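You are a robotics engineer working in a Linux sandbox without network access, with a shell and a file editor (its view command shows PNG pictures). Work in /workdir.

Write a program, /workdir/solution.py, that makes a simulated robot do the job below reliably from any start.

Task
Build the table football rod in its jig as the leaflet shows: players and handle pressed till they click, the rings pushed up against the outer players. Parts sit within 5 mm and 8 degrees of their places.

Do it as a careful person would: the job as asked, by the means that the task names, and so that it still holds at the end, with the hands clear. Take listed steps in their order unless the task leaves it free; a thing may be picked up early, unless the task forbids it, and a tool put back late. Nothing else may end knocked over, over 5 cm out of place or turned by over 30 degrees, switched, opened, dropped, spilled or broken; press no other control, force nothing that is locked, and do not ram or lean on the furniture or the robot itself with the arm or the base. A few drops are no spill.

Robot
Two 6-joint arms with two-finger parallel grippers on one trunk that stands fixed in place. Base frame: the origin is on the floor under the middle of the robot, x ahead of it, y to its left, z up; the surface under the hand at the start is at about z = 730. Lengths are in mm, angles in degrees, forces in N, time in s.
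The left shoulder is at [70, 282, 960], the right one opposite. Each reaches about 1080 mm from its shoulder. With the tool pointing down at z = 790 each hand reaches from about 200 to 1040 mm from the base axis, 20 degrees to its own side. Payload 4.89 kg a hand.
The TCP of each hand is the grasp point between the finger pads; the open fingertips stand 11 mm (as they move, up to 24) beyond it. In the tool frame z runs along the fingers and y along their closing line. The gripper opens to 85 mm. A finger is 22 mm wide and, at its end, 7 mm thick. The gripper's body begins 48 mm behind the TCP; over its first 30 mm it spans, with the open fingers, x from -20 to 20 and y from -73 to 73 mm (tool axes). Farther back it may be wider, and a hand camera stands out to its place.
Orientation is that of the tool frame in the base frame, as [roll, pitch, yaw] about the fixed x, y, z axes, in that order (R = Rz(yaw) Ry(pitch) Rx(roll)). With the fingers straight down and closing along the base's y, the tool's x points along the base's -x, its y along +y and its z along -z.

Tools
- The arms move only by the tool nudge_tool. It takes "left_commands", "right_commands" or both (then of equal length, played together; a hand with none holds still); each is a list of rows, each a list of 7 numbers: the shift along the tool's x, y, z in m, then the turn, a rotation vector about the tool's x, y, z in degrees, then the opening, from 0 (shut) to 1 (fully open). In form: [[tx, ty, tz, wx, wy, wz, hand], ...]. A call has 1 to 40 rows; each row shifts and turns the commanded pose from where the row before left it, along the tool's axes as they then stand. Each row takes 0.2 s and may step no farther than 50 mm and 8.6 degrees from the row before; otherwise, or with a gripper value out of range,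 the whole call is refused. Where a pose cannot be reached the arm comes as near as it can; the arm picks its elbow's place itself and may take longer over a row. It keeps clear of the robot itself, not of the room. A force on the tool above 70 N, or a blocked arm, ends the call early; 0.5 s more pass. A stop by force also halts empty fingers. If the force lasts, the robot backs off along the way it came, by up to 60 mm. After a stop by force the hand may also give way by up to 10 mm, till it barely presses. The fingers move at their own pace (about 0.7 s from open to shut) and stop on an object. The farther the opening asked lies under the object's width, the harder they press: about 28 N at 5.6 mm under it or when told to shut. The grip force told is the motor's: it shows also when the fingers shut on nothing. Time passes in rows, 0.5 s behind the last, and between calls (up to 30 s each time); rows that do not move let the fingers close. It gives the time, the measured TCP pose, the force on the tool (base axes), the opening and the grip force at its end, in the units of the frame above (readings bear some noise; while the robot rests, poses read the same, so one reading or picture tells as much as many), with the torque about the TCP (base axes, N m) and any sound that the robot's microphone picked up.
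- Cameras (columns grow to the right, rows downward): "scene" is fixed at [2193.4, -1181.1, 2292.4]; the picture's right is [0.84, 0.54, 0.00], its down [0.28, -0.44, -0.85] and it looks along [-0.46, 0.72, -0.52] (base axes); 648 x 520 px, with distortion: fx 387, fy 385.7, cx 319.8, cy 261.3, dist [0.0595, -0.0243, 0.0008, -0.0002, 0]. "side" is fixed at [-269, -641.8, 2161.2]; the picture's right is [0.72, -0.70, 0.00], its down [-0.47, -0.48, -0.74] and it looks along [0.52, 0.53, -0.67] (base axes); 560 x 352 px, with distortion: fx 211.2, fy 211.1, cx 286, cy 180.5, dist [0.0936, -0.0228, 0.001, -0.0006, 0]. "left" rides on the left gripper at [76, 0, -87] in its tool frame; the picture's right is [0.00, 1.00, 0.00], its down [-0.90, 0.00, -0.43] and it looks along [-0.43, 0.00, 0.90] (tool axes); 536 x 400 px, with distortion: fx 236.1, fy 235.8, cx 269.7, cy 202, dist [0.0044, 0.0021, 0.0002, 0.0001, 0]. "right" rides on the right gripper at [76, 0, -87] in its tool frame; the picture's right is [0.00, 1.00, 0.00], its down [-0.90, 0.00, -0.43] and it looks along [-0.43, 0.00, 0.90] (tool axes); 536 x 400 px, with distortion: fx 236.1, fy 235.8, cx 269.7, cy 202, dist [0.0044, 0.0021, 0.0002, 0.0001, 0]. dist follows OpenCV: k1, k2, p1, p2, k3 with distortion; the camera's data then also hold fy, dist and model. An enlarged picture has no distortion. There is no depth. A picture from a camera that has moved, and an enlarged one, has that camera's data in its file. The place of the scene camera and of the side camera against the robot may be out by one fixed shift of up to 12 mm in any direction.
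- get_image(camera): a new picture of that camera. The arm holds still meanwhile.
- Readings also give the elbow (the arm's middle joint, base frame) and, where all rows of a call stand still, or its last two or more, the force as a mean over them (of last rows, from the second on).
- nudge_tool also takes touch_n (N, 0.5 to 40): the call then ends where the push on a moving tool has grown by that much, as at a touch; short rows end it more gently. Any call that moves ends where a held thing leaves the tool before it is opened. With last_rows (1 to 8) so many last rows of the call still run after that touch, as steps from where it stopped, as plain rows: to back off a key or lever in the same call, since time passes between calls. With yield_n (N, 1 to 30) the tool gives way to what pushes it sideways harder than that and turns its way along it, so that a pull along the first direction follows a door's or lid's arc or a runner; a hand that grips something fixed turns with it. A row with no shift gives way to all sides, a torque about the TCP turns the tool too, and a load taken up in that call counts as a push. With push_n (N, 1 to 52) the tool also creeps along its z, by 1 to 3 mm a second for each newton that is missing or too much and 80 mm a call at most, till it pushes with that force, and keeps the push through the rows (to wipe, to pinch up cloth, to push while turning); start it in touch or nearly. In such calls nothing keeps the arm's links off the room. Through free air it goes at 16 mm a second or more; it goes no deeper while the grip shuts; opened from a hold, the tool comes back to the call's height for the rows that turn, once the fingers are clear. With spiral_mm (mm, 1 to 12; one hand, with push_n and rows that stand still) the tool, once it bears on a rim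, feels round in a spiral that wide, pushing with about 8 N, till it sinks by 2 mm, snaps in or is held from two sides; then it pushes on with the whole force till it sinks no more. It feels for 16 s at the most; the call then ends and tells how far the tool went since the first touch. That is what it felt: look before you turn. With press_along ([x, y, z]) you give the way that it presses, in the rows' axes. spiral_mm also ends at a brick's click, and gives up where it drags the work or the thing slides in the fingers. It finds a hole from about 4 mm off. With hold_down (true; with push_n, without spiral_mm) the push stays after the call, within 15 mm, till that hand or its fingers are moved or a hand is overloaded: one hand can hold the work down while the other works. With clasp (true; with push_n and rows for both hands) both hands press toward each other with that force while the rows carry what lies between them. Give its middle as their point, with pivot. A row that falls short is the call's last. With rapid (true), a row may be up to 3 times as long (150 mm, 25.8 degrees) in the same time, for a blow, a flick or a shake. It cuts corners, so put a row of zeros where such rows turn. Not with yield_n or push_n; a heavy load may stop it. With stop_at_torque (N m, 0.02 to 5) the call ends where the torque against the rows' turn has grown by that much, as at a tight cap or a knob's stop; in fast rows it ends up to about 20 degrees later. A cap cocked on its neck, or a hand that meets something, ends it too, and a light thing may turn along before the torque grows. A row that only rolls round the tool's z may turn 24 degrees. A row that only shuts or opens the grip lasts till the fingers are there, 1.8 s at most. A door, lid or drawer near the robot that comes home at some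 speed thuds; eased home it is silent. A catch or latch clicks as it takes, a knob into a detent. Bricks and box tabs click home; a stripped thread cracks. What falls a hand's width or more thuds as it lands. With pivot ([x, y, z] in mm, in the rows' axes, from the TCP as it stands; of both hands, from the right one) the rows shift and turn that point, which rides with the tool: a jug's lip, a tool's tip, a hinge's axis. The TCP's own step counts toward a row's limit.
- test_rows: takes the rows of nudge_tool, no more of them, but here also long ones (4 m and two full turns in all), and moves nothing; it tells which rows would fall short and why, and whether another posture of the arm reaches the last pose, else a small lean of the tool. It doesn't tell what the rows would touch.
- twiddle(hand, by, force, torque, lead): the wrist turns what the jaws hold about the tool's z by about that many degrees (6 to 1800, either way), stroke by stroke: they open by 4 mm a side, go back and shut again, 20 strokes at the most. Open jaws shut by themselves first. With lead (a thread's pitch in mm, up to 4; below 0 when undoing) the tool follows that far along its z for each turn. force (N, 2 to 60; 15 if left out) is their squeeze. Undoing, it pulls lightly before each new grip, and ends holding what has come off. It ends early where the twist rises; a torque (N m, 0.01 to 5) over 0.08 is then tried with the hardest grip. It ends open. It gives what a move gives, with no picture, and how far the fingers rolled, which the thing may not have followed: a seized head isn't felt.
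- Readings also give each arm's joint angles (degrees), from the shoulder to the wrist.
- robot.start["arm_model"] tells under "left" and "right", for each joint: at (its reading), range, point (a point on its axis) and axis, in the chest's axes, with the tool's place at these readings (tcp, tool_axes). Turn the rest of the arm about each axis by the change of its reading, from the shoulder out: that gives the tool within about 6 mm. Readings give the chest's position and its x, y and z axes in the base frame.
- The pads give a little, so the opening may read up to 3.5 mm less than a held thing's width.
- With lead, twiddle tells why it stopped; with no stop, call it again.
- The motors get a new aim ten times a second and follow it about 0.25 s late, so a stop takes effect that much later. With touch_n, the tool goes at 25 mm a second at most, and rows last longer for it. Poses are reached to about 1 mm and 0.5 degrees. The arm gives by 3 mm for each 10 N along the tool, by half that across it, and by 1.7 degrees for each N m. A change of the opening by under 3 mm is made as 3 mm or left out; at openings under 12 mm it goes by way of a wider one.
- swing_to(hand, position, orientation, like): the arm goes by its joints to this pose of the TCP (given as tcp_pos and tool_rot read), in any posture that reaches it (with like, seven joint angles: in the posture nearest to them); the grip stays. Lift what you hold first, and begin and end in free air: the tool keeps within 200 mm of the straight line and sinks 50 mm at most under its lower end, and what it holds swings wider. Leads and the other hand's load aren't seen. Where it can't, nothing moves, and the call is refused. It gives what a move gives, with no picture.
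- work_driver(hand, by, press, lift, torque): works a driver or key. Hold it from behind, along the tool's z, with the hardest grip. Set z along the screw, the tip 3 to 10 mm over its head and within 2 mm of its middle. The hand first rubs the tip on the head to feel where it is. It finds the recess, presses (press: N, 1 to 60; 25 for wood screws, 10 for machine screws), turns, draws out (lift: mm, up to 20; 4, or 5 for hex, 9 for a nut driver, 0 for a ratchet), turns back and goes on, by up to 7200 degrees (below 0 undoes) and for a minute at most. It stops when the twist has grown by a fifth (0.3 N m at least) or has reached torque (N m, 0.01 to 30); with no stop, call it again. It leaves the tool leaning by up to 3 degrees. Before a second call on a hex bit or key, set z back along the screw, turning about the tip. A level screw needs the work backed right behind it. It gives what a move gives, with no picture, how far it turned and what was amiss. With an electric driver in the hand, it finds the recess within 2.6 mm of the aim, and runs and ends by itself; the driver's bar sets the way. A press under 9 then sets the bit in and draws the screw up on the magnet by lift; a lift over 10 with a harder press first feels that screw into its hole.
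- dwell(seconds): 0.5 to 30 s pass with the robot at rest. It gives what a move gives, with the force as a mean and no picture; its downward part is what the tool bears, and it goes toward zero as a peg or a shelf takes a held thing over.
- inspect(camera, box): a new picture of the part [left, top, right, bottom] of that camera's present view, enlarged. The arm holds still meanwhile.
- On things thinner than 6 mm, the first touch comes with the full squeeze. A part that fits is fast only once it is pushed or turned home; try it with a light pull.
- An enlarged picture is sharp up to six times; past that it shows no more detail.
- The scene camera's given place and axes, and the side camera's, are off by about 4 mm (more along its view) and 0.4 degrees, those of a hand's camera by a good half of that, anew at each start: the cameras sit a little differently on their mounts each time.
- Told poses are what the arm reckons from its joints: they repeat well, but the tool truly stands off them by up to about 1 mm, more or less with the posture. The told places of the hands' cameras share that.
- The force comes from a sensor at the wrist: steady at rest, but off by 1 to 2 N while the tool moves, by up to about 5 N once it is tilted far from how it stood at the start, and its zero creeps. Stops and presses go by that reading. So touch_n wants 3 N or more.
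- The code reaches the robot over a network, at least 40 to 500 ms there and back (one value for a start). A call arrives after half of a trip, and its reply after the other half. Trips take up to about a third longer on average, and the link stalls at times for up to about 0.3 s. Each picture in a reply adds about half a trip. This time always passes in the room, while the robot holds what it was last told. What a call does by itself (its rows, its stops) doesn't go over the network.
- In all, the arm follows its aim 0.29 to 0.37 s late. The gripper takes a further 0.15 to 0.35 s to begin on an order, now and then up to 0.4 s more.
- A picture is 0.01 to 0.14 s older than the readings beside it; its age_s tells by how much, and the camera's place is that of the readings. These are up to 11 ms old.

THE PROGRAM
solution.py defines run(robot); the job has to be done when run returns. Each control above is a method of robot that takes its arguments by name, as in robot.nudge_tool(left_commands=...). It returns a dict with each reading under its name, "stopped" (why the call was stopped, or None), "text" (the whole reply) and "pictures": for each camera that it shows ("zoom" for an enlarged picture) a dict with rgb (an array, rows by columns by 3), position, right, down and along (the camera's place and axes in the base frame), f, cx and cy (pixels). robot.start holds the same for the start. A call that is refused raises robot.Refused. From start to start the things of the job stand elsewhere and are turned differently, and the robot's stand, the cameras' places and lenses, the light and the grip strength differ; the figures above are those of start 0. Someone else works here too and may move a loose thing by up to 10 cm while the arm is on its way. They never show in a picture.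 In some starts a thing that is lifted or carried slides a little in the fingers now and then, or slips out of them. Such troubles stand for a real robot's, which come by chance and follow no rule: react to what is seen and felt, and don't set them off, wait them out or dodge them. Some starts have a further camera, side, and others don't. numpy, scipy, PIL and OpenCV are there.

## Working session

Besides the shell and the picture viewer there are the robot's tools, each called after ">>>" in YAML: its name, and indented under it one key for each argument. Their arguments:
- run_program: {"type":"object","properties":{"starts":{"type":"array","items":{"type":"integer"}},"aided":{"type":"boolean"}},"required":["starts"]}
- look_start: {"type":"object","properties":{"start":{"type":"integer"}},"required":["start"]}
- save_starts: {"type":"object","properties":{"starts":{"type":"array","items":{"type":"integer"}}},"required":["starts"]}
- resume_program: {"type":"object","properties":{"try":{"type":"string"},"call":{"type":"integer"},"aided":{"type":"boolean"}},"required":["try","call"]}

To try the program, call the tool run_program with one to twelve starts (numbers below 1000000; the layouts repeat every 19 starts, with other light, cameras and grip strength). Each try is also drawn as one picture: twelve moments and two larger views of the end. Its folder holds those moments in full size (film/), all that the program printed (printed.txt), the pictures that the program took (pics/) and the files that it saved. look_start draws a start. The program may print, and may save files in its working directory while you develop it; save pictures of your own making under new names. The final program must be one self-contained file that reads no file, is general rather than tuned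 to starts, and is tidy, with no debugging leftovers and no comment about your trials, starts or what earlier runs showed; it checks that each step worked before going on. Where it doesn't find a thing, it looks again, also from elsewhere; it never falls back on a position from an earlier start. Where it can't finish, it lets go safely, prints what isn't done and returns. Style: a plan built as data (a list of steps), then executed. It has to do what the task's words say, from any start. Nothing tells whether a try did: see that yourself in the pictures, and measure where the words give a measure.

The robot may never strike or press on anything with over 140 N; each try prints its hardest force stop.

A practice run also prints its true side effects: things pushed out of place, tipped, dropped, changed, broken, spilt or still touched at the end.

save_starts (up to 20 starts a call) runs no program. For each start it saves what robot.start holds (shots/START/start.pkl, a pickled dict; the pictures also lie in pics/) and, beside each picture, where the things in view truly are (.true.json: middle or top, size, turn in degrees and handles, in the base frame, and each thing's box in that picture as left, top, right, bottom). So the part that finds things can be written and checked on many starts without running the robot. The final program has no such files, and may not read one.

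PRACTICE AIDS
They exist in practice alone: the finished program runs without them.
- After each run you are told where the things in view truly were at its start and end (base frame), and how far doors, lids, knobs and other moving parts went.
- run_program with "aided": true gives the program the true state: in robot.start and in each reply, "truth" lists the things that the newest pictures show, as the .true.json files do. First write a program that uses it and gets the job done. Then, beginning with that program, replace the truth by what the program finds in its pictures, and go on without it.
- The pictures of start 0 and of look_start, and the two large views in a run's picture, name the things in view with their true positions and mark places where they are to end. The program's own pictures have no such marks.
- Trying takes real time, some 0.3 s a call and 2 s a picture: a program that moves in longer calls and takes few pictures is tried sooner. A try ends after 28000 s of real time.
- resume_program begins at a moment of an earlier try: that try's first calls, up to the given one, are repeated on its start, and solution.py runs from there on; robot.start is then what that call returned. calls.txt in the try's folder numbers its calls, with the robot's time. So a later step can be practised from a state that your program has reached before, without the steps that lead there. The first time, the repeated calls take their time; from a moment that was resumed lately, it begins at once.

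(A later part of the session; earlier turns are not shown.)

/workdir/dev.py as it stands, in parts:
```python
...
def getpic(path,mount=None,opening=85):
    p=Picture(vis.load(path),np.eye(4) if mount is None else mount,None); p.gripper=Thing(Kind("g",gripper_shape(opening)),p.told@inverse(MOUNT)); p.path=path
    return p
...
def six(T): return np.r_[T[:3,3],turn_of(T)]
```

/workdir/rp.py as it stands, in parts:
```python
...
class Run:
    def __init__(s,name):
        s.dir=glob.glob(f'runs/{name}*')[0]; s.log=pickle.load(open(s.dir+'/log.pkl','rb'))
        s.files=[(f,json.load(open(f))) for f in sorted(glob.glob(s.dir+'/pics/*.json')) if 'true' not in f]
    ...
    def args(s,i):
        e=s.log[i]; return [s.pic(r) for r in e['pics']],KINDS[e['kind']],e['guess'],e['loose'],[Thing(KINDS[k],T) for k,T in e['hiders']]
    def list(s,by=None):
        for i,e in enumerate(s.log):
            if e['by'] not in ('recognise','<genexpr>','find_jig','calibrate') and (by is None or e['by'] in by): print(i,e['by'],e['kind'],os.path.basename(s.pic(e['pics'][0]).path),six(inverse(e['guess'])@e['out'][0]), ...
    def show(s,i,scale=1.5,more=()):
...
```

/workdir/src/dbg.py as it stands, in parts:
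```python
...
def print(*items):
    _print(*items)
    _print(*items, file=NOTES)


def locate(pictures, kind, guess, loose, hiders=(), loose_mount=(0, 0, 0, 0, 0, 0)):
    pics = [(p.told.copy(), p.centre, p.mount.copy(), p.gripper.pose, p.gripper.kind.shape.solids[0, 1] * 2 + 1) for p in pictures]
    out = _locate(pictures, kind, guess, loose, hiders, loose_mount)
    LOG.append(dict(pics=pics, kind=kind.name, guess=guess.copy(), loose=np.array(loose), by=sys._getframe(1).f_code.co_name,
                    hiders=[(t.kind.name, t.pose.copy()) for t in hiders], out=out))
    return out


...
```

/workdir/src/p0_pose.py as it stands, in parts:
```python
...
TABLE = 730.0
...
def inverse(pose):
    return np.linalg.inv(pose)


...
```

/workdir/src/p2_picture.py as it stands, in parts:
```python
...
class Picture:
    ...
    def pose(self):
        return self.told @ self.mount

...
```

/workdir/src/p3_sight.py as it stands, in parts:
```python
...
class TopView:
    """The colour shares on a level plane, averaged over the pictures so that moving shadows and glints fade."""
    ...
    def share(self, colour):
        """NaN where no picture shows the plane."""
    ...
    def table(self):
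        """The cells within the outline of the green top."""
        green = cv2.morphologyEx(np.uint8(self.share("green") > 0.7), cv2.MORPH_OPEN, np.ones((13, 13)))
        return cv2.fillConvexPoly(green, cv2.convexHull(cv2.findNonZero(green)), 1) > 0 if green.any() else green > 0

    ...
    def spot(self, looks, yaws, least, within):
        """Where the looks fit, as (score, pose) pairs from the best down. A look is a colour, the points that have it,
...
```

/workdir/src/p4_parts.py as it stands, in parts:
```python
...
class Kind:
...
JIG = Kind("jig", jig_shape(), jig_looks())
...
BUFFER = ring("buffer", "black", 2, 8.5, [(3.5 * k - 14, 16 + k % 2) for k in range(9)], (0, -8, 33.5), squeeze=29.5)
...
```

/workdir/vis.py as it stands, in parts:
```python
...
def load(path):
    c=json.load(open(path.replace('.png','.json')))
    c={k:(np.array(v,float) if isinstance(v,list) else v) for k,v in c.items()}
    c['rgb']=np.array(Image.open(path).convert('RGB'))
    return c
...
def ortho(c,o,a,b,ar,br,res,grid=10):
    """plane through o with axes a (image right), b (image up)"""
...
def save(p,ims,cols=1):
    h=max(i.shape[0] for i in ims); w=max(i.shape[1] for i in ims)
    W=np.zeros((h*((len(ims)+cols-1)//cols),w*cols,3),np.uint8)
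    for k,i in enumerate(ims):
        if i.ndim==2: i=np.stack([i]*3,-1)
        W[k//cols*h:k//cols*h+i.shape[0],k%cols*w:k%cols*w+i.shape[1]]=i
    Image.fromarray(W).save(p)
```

View /workdir/v/a.png

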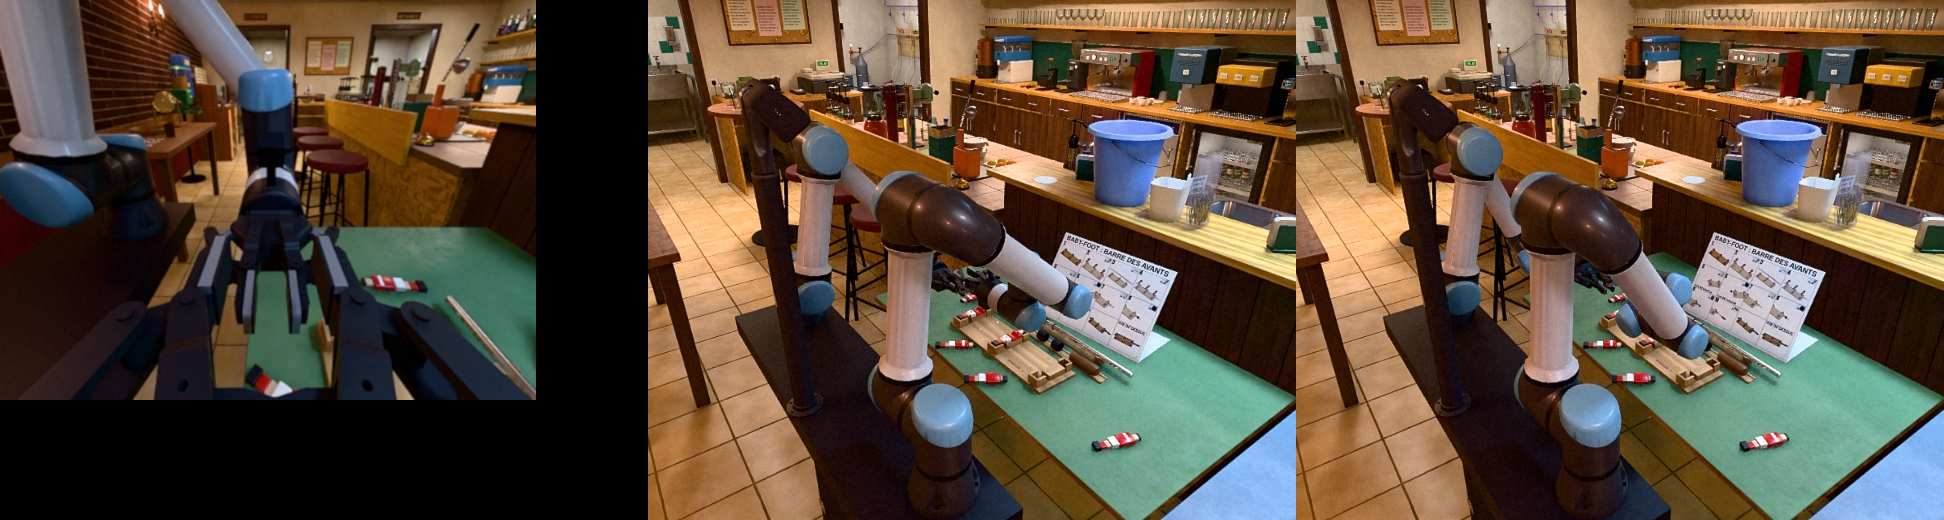

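```bash
cd /workdir; python3 - <<'EOF'
import glob,re
for f in sorted(glob.glob('runs/02[0-7]*/notes.txt')):
    for l in open(f):
        m=re.match(r'(load|look|target|confirm) ([a-z ]*)\(([-\d. ]*)\| ([-\d. ]*)\) ([\d.]+)',l)
        if m and 'buffer' not in l:
            t=[float(x) for x in m[3].split()]; r=[float(x) for x in m[4].split()]
            if max(map(abs,t))>(1.9 if m[1]!='look' else 3.5) or max(map(abs,r))>(2 if m[1]!='look' else 5) or float(m[5])<.52: print(f[5:16],l.strip()[:150])
EOF
python3 - <<'EOF'
from rp import *
R=Run('027_start17')
i=[i for i,e in enumerate(R.log) if e['by']=='calibrate']
ims=[]
for k in (i[10],i[-1]):
    pics,kind,guess,loose,hid=R.args(k); J=R.log[k]['out'][0]
    p=pics[0]
    c=dict(rgb=p.rgb.astype(np.uint8),position=p.pose[:3,3],right=p.pose[:3,0],down=p.pose[:3,1],along=p.pose[:3,2],cx=p.centre[0],cy=p.centre[1],f=p.focal[0],fy=p.focal[1],dist=p.dist)
    for p in (pics[1],pics[3]):
        c=dict(rgb=p.rgb.astype(np.uint8),position=p.pose[:3,3],right=p.pose[:3,0],down=p.pose[:3,1],along=p.pose[:3,2],cx=p.centre[0],cy=p.centre[1],f=p.focal[0],fy=p.focal[1],dist=p.dist)
        ims.append(vis.ortho(c,J[:3,3]+[0,0,8],(0,1,0),(-1,0,0),(-340,300),(-210,-50),.5,20))
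vis.save('v/a.png',ims,1)
EOF
```

```text
026_start12 look back shell (2.4 -0.8 0.0 | 0.0 0.0 -0.3) 0.51
026_start12 look back shell (0.2 -0.1 0.0 | 0.0 0.0 -0.2) 0.45
026_start12 look back shell (1.5 -0.4 0.0 | 0.0 0.0 -0.8) 0.46
026_start12 look back shell (2.2 -0.8 0.0 | 0.0 0.0 -0.2) 0.48
026_start12 look back shell (1.2 -0.3 0.0 | 0.0 0.0 -0.7) 0.48
026_start12 look back shell (2.4 -1.0 0.0 | 0.0 0.0 -0.2) 0.50
026_start12 look back shell (-0.1 -0.0 0.0 | 0.0 0.0 -0.2) 0.45
026_start13 load back shell (-0.3 -0.1 -1.5 | 0.0 2.1 -0.1) 0.65 wide (-0.3 -0.1 -1.5 | 0.0 2.1 -0.1) 0.83
026_start9/ look spacer (4.0 -3.7 -5.9 | 0.0 0.0 -1.7) 0.95
027_start17 load back shell (-1.1 0.1 -1.1 | 0.0 2.4 0.1) 0.76 wide (-1.1 0.1 -1.1 | 0.0 2.4 0.1) 0.89
027_start17 load front shell (-1.0 0.0 -2.1 | 0.0 3.2 0.0) 0.54 wide (-1.0 0.0 -2.1 | 0.0 3.2 0.0) 0.86
027_start19 load spacer (-3.5 0.5 -0.2 | -0.0 -0.0 -0.1) 0.37 wide (-4.1 -0.3 -0.8 | -0.0 -5.9 0.0) 0.40
```

View /workdir/v/a.png

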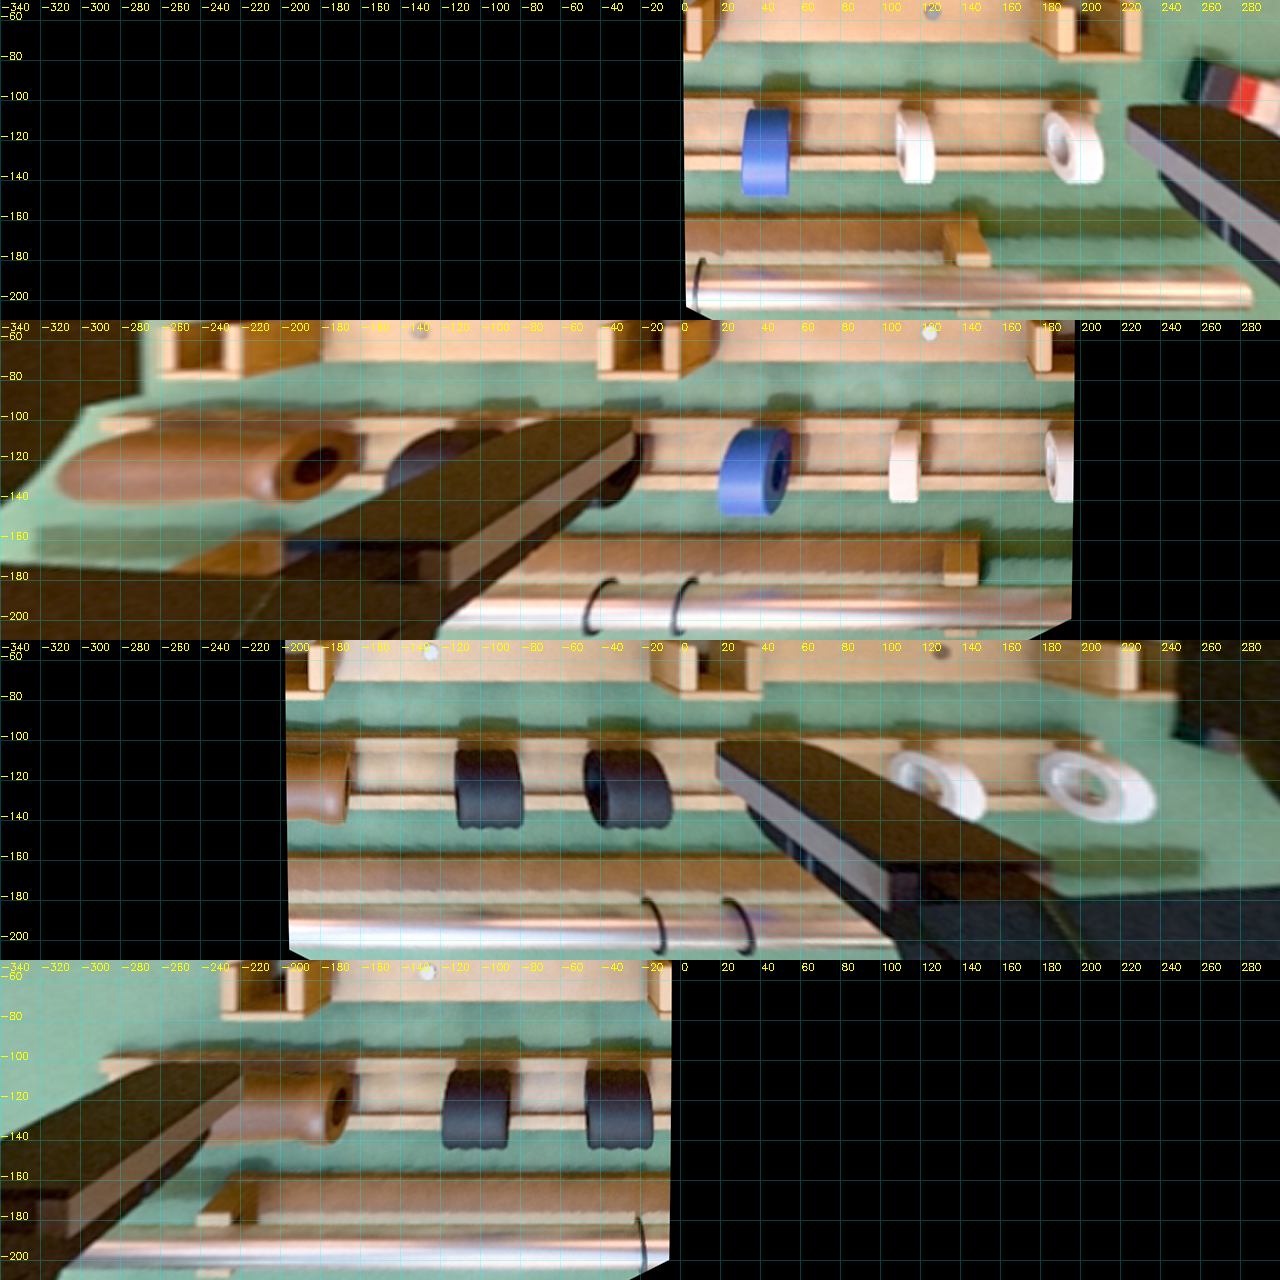

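```bash
cd /workdir; python3 - <<'EOF'
from rp import *
import copy
def sq(sy,sz):
    s=copy.deepcopy(BUFFER.shape); k=np.array([1,sy,sz])
    s.edges[:,0:3]*=k; s.edges[:,3:6]*=k; s.solids[:,6]*=sy
    return Kind('b',s)
for run in ('027_start11','027_start3','027_start14','027_start17','027_start20'):
    R=Run(run)
    idx=[i for i,e in enumerate(R.log) if e['by'] in('<listcomp>','find_load') and e['kind']=='buffer' and e['loose'][2]<1]
    i=idx[0]
    pics,kind,guess,loose,hid=R.args(i)
    w=R.log[i]['pics'][0][4]
    print(run,'width',w)
    for sy,sz in ((1,1),(.96,1),(.96,1.02),(.96,1.04),(.94,1),(.94,1.03),(.94,1.06),(.92,1.04)):
        k=sq(sy,sz)
        a=locate(pics,k,guess,loose,hid); b=locate(pics,k,guess,loose*(4,1,14,0,12,1),hid)
        print('  ',sy,sz,six(inverse(guess)@a[0])[[0,1,2,4]],round(a[1],2),six(inverse(guess)@b[0])[[0,1,2,4]],round(b[1],2))
EOF
```

```text
027_start11 width 31.5
   1 1 [ 0.66  0.48 -0.48 -0.  ] 0.65 [ 1.53  0.33 -2.02  0.23] 0.73
   0.96 1 [ 0.55  0.26 -0.36 -0.07] 0.79 [ 0.71  0.26 -0.63 -0.13] 0.79
   0.96 1.02 [ 0.75  0.24 -0.62 -0.19] 0.79 [ 1.06  0.27 -1.15 -0.52] 0.82
   0.96 1.04 [ 0.85  0.25 -0.62 -0.28] 0.76 [ 1.4   0.29 -1.69 -0.99] 0.81
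   0.94 1 [ 0.27  0.34  0.08 -0.14] 0.79 [ 0.21  0.34  0.19 -0.36] 0.8
   0.94 1.03 [ 0.43  0.33  0.02 -0.21] 0.78 [ 0.36  0.35  0.09 -1.13] 0.79
   0.94 1.06 [ 0.63  0.36 -0.12 -0.24] 0.69 [ 0.68  0.36 -0.37 -1.77] 0.74
   0.92 1.04 [ 0.36  0.12  0.11 -0.25] 0.7 [-0.64  0.34  1.93 -1.72] 0.73
027_start3 width 32.4
   1 1 [ 0.34  0.95 -0.93 -0.23] 0.76 [ 0.81  0.99 -1.69 -0.48] 0.82
   0.96 1 [-0.12  1.02 -0.18 -0.23] 0.84 [-0.09  1.02 -0.22 -0.43] 0.84
   0.96 1.02 [ 0.05  1.01 -0.43 -0.42] 0.83 [ 0.17  1.   -0.61 -0.78] 0.83
   0.96 1.04 [ 0.14  1.   -0.53 -0.57] 0.81 [ 0.38  0.98 -0.9  -1.18] 0.83
   0.94 1 [-0.43  0.97  0.29 -0.16] 0.77 [-0.79  1.01  0.98 -0.57] 0.83
   0.94 1.03 [-0.18  0.93 -0.08 -0.41] 0.76 [-0.66  1.01  0.93 -1.35] 0.79
   0.94 1.06 [-0.16  0.91 -0.14 -0.42] 0.77 [-0.41  0.97  0.6  -2.  ] 0.76
   0.92 1.04 [-0.4   0.81  0.24 -0.33] 0.69 [-2.78  1.14  5.04 -2.98] 0.68
027_start14 width 32.0
   1 1 [-0.17  0.09 -0.57 -0.04] 0.64 [ 0.63 -0.04 -1.97  0.24] 0.72
   0.96 1 [-0.46 -0.14 -0.15 -0.04] 0.64 [-0.35 -0.14 -0.36 -0.03] 0.64
   0.96 1.02 [-0.37 -0.12 -0.15 -0.21] 0.63 [-0.32 -0.13 -0.29 -0.59] 0.64
   0.96 1.04 [-0.24 -0.11 -0.24 -0.3 ] 0.58 [-0.15 -0.14 -0.49 -1.11] 0.61
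   0.94 1 [-0.73 -0.17  0.23 -0.05] 0.62 [-1.22 -0.15  1.12 -0.42] 0.64
   0.94 1.03 [-0.57 -0.17  0.06 -0.27] 0.61 [-0.99 -0.16  0.87 -1.15] 0.63
   0.94 1.06 [-0.38 -0.08 -0.06 -0.33] 0.58 [-0.79 -0.19  0.68 -1.87] 0.62
   0.92 1.04 [-0.62 -0.12  0.11 -0.23] 0.52 [-1.89 -0.14  2.51 -1.84] 0.62
027_start17 width 32.4
   1 1 [-0.02 -0.13 -0.6  -0.15] 0.82 [ 0.38 -0.14 -1.19 -0.32] 0.87
   0.96 1 [-0.55 -0.16  0.2  -0.14] 0.74 [-0.98 -0.15  1.   -0.62] 0.73
   0.96 1.02 [-0.39 -0.15 -0.02 -0.3 ] 0.74 [-0.78 -0.16  0.76 -1.06] 0.75
   0.96 1.04 [-0.25 -0.14 -0.2  -0.44] 0.75 [-1.07 -0.12  1.35 -1.84] 0.71
   0.94 1 [-0.81 -0.1   0.55 -0.  ] 0.73 [-1.9  -0.13  2.52 -0.9 ] 0.74
   0.94 1.03 [-0.61 -0.1   0.32 -0.28] 0.73 [-3.36 -0.09  5.3  -3.  ] 0.76
   0.94 1.06 [-0.4  -0.11  0.04 -0.41] 0.68 [-3.17 -0.08  5.17 -3.68] 0.76
   0.92 1.04 [-0.62  0.06  0.32 -0.21] 0.61 [-4.08 -0.08  6.58 -3.48] 0.75
027_start20 width 32.5
   1 1 [ 0.63  0.15 -0.71 -0.21] 0.76 [ 1.1   0.18 -1.48 -0.28] 0.83
   0.96 1 [ 0.17  0.16  0.01 -0.19] 0.72 [-0.16  0.18  0.63 -0.61] 0.71
   0.96 1.02 [ 0.32  0.17 -0.18 -0.41] 0.72 [ 0.04  0.18  0.39 -1.06] 0.7
   0.96 1.04 [ 0.35  0.19 -0.12 -0.6 ] 0.73 [ 0.18  0.18  0.24 -1.53] 0.7
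   0.94 1 [-0.14  0.1   0.48 -0.16] 0.7 [-1.11  0.13  2.28 -0.99] 0.7
   0.94 1.03 [ 0.08  0.1   0.21 -0.44] 0.68 [-1.04  0.14  2.3  -1.82] 0.66
   0.94 1.06 [ 0.16  0.09  0.13 -0.51] 0.68 [-2.13  0.09  4.51 -3.43] 0.74
   0.92 1.04 [-0.04  0.03  0.39 -0.4 ] 0.54 [-2.86  0.07  5.61 -3.14] 0.72
```

```bash
cd /workdir; sed -n 18,32p runs/027_start21/calls.txt; python3 - <<'EOF'
import json,glob,pickle
for f in sorted(glob.glob('runs/027_start21/pics/0[0-4]*.json')):
    if 'true' not in f: j=json.load(open(f)); print(f[-15:],j['position'],j['along'])
S=pickle.load(open('runs/027_start21/states.pkl','rb'))['start']
print({k:v for k,v in S.items() if 'joint' in k or 'tcp' in k or 'chest' in k})
EOF
cat > solution.py <<'EOF'
def run(robot):
    print(robot.start["text"])
EOF
```

```text
18 35.2 s nudge_tool
19 35.3 s get_image
20 38.1 s nudge_tool
21 39.0 s nudge_tool
22 40.0 s nudge_tool
23 41.0 s nudge_tool
24 41.9 s nudge_tool
25 46.0 s nudge_tool
26 48.0 s nudge_tool
27 48.1 s get_image
28 51.5 s nudge_tool
29 51.5 s get_image
30 54.7 s nudge_tool
31 54.8 s get_image
32 57.0 s nudge_tool
s/000_left.json [586.3, 356.3, 1161.8] [0.4293, -0.0001, -0.9031]
/000_right.json [459.2, -166.9, 1111.1] [0.4304, -0.0001, -0.9026]
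/000_scene.json [783.2, -1825.1, 1604.8] [-0.0546, 0.9471, -0.3163]
s/000_side.json [-700.3, -1360.7, 1892.7] [0.5498, 0.7395, -0.3883]
/005_right.json [400.4, -518.6, 1143.4] [0.1803, -0.0072, -0.9836]
/007_right.json [679.3, -520.0, 1143.3] [0.1822, -0.0059, -0.9832]
/010_right.json [678.9, -129.1, 1141.9] [0.1821, -0.0045, -0.9833]
/012_right.json [400.0, -128.4, 1142.1] [0.1822, -0.004, -0.9833]
s/016_left.json [678.8, 260.3, 1142.9] [0.1793, 0.0001, -0.9838]
s/019_left.json [397.8, 260.6, 1143.7] [0.1819, -0.0006, -0.9833]
s/022_left.json [874.1, 400.5, 976.4] [0.4288, 0.0203, -0.9032]
s/024_left.json [941.7, 368.2, 966.8] [-0.0237, 0.4277, -0.9036]
/034_right.json [369.8, -329.3, 1142.2] [0.1803, -0.0017, -0.9836]
/037_right.json [549.4, -599.9, 1142.5] [0.1805, -0.0001, -0.9836]
/039_right.json [709.2, -330.5, 1142.0] [0.1807, 0.0003, -0.9835]
/042_right.json [548.8, -59.4, 1143.9] [0.1818, -0.0012, -0.9833]
s/046_left.json [548.9, 400.2, 1143.6] [0.1799, -0.0001, -0.9837]
s/048_left.json [709.8, 89.7, 1143.8] [0.1806, 0.0005, -0.9836]
{'left_tcp_pos': [662.7, 356.1, 1075.0], 'left_joint angles': [-6.8, 14.0, 0.0, 84.1, 98.1, 90.0, -6.8], 'right_tcp_pos': [535.0, -167.3, 1024.9], 'right_joint angles': [13.6, 6.3, 0.0, 100.9, 107.2, 90.0, 13.6], 'chest position': [0.2, -0.0, 960.0], 'chest axes': [[1.0, -0.0004, 0.0], [0.0004, 1.0, 0.0], [0.0, 0.0, 1.0]]}
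```

>>> resume_program:
  try: "027_start21"
  call: 22

```text
start 21: the program ran to its end; ended at 40 s after 0 calls; force stops 0; side effects: none; picture: runs/029_start21/film.png
truly, at the start (base frame, mm): player back shell middle [625.0, 392.0, 739.0], turned -97.0 degrees; player back shell middle [368.0, -32.0, 739.0], turned -180.0 degrees; player back shell middle [522.0, -351.0, 739.0], turned 146.0 degrees; football rod middle [681.0, -30.0, 758.0], turned 0.0 degrees; spacer middle [622.0, 124.0, 749.0], turned 0.0 degrees; buffer middle [622.0, -24.0, 751.0], turned 91.0 degrees; spacer middle [622.0, 199.0, 749.0], turned 0.0 degrees; buffer middle [622.0, -89.0, 751.0], turned -90.0 degrees; bearing middle [622.0, 55.0, 753.0], turned 180.0 degrees; player front shell middle [383.0, 187.0, 737.0], turned 148.0 degrees; player front shell middle [425.0, 291.0, 737.0], turned 88.0 degrees; player front shell middle [576.0, -498.0, 737.0], turned 107.0 degrees; rod handle middle [622.0, -205.0, 750.0], turned -2.0 degrees; leaflet middle [879.0, 87.0, 863.0], turned -88.0 degrees
truly, at the end (base frame, mm): player back shell middle [625.0, 392.0, 739.0], turned -97.0 degrees; player back shell middle [368.0, -32.0, 739.0], turned -180.0 degrees; player back shell middle [522.0, -351.0, 739.0], turned 146.0 degrees; football rod middle [681.0, -30.0, 758.0], turned 0.0 degrees; spacer middle [622.0, 124.0, 749.0], turned 0.0 degrees; buffer middle [622.0, -24.0, 751.0], turned 91.0 degrees; spacer middle [622.0, 199.0, 749.0], turned 0.0 degrees; buffer middle [622.0, -89.0, 751.0], turned -90.0 degrees; bearing middle [622.0, 55.0, 753.0], turned 180.0 degrees; player front shell middle [383.0, 187.0, 737.0], turned 148.0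 degrees; player front shell middle [425.0, 291.0, 737.0], turned 88.0 degrees; player front shell middle [576.0, -498.0, 737.0], turned 107.0 degrees; rod handle middle [622.0, -205.0, 750.0], turned -2.0 degrees; paper coaster middle [1125.0, 525.0, 1051.0], turned 180.0 degrees; leaflet middle [879.0, 87.0, 863.0], turned -88.0 degrees; beer mat holder middle [1275.0, 424.0, 1094.0], turned 118.0 degrees
clock: 40.0
left_tcp_pos: [934.9, 425.7, 861.9]
left_tool_rot: [-179.5, -14.4, -125.9]
left_wrist_force: [1.8, -0.9, -1.2]
left_moment: [0.13, 0.32, -0.08]
left_grip_width: 85.2
left_grasp_force: 0.0
left_joint angles: [-12.0, 77.6, 0.0, 3.2, 70.3, 80.0, 41.3]
left_elbow: [466.9, 499.1, 1051.9]
left hand out of reach, approached as far as the arm can: row 1 (row 1: joint 3 at its end (1 is at the shoulder); short by 3.0 mm and 5.0 degrees)
right_tcp_pos: [402.0, -560.7, 1039.3]
right_tool_rot: [180.0, -14.9, -179.7]
right_wrist_force: [-0.2, -0.9, 1.2]
right_moment: [0.13, -0.06, -0.06]
right_grip_width: 85.2
right_grasp_force: 0.0
right_joint angles: [-37.4, -10.0, 0.0, 112.5, 90.5, 99.0, -36.7]
right_elbow: [5.2, -369.8, 1378.9]
left joints allow a turn about the tool's z of: [210.0, -130.0]
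chest position: [0.2, -0.0, 960.0]
chest axes: [[1.0, 0.0, 0.0], [0.0, 1.0, 0.0], [0.0, 0.0, 1.0]]
```

```bash
cd /workdir; python3 - <<'EOF'
from rp import *
for d in sorted(glob.glob('runs/02[0-7]_*')):
    if not os.path.exists(d+'/log.pkl'): continue
    R=Run(d[5:]); L=[e for e in R.log if e['kind']=='jig' and e['by'] in('find_jig','<listcomp>')]
    if not L: continue
    fs=[f.replace('.json','.png') for f,j in R.files if not os.path.basename(f).startswith('000')][:6]
    P=[getpic(f) for f in fs]
    view=TopView(P,TABLE+14); T=view.table()
    spots=view.spot(JIG.looks,np.arange(-30,31,2),0.3,T)[:4]
    print(d[5:],[(round(float(s),2),tuple(int(v) for v in p[:2,3])) for s,p in spots],[round(e['out'][1],2) for e in L])
    if '21' in d[-2:]:
        ims=[]
        for c in ('wood','green'):
            ims.append(np.uint8(np.nan_to_num(view.share(c))*200+T*50))
        vis.save('v/a.png',ims+[P[4].rgb.astype(np.uint8)],2)
EOF
```

```text
020_start1 [(0.99, (455, -44)), (0.34, (460, -8)), (0.31, (940, -163)), (0.3, (946, -116))] [0.43]
021_start0 [(0.92, (604, -44)), (0.9, (944, 15)), (0.73, (928, 35)), (0.71, (925, 0))] [0.64, 0.29, 0.17, 0.15]
021_start2 [(0.92, (504, 12)), (0.54, (948, 100)), (0.52, (972, 263)), (0.51, (940, 292))] [0.45, 0.39, 0.39, 0.35]
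021_start3 [(0.9, (552, 3)), (0.62, (980, -68)), (0.51, (936, -48)), (0.49, (956, -259))] [0.48, 0.22, 0.2]
021_start6 [(0.98, (405, -92)), (0.39, (576, -112)), (0.38, (581, -20)), (0.37, (581, -280))] [0.69]
022_start4 [(1.0, (968, -92)), (0.93, (604, -43)), (0.92, (964, -135)), (0.86, (972, -64))] [0.46, 0.53, 0.39, 0.36]
022_start5 [(0.97, (605, -92)), (0.9, (960, -27)), (0.82, (972, -187)), (0.76, (956, -167))] [0.44, 0.35, 0.28, 0.15]
022_start7 [(0.9, (453, 3)), (0.37, (453, 44)), (0.36, (453, -40)), (0.34, (264, 475))] [0.65]
026_start10 [(0.97, (605, -96)), (0.96, (932, -63)), (0.89, (932, -135)), (0.85, (936, -187))] [0.73, 0.36, 0.3, 0.19]
026_start11 [(0.98, (505, 3)), (0.37, (984, -295)), (0.37, (984, -116)), (0.36, (504, 52))] [0.35, 0.34, 0.34]
026_start12 [(0.9, (553, -40)), (0.51, (952, -32)), (0.46, (924, -187)), (0.46, (976, -88))] [0.45]
026_start13 [(0.96, (509, -44)), (0.44, (916, -163)), (0.44, (980, -80)), (0.41, (956, -124))] [0.62]
026_start8 [(0.95, (549, -92)), (0.51, (920, -159)), (0.5, (932, -187)), (0.49, (956, -60))] [0.55, 0.14]
026_start9 [(0.94, (452, 4)), (0.39, (453, 44)), (0.38, (449, -32)), (0.37, (476, -31))] [0.72]
027_start11 [(0.98, (505, 3)), (0.42, (988, -112)), (0.36, (504, 56)), (0.36, (992, -295))] [0.29]
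027_start14 [(0.92, (509, -40)), (0.46, (996, -187)), (0.4, (980, -139)), (0.36, (496, -8))] [0.61]
027_start15 [(0.97, (457, -92)), (0.36, (460, -35)), (0.33, (928, -183)), (0.33, (444, -180))] [0.61]
027_start17 [(0.99, (944, -123)), (0.92, (605, -44)), (0.91, (936, -147)), (0.9, (932, -99))] [0.33, 0.72, 0.34, 0.21]
027_start18 [(0.95, (505, 3)), (0.44, (908, -135)), (0.42, (988, -103)), (0.41, (972, -35))] [0.43]
027_start19 [(0.93, (604, -44)), (0.93, (940, 19)), (0.74, (920, 4)), (0.71, (924, -144))] [0.66, 0.34, 0.21, 0.23]
027_start20 [(0.95, (455, -44)), (0.32, (460, -2)), (0.31, (442, -128))] [0.68]
027_start21 [(0.95, (509, 7)), (0.63, (949, 100)), (0.51, (976, 271)), (0.5, (992, 311))] [0.56, 0.28, 0.6, 0.59]
027_start3 [(0.91, (552, 3)), (0.54, (980, -68)), (0.47, (920, -136)), (0.47, (952, -72))] [0.46, 0.23]
```

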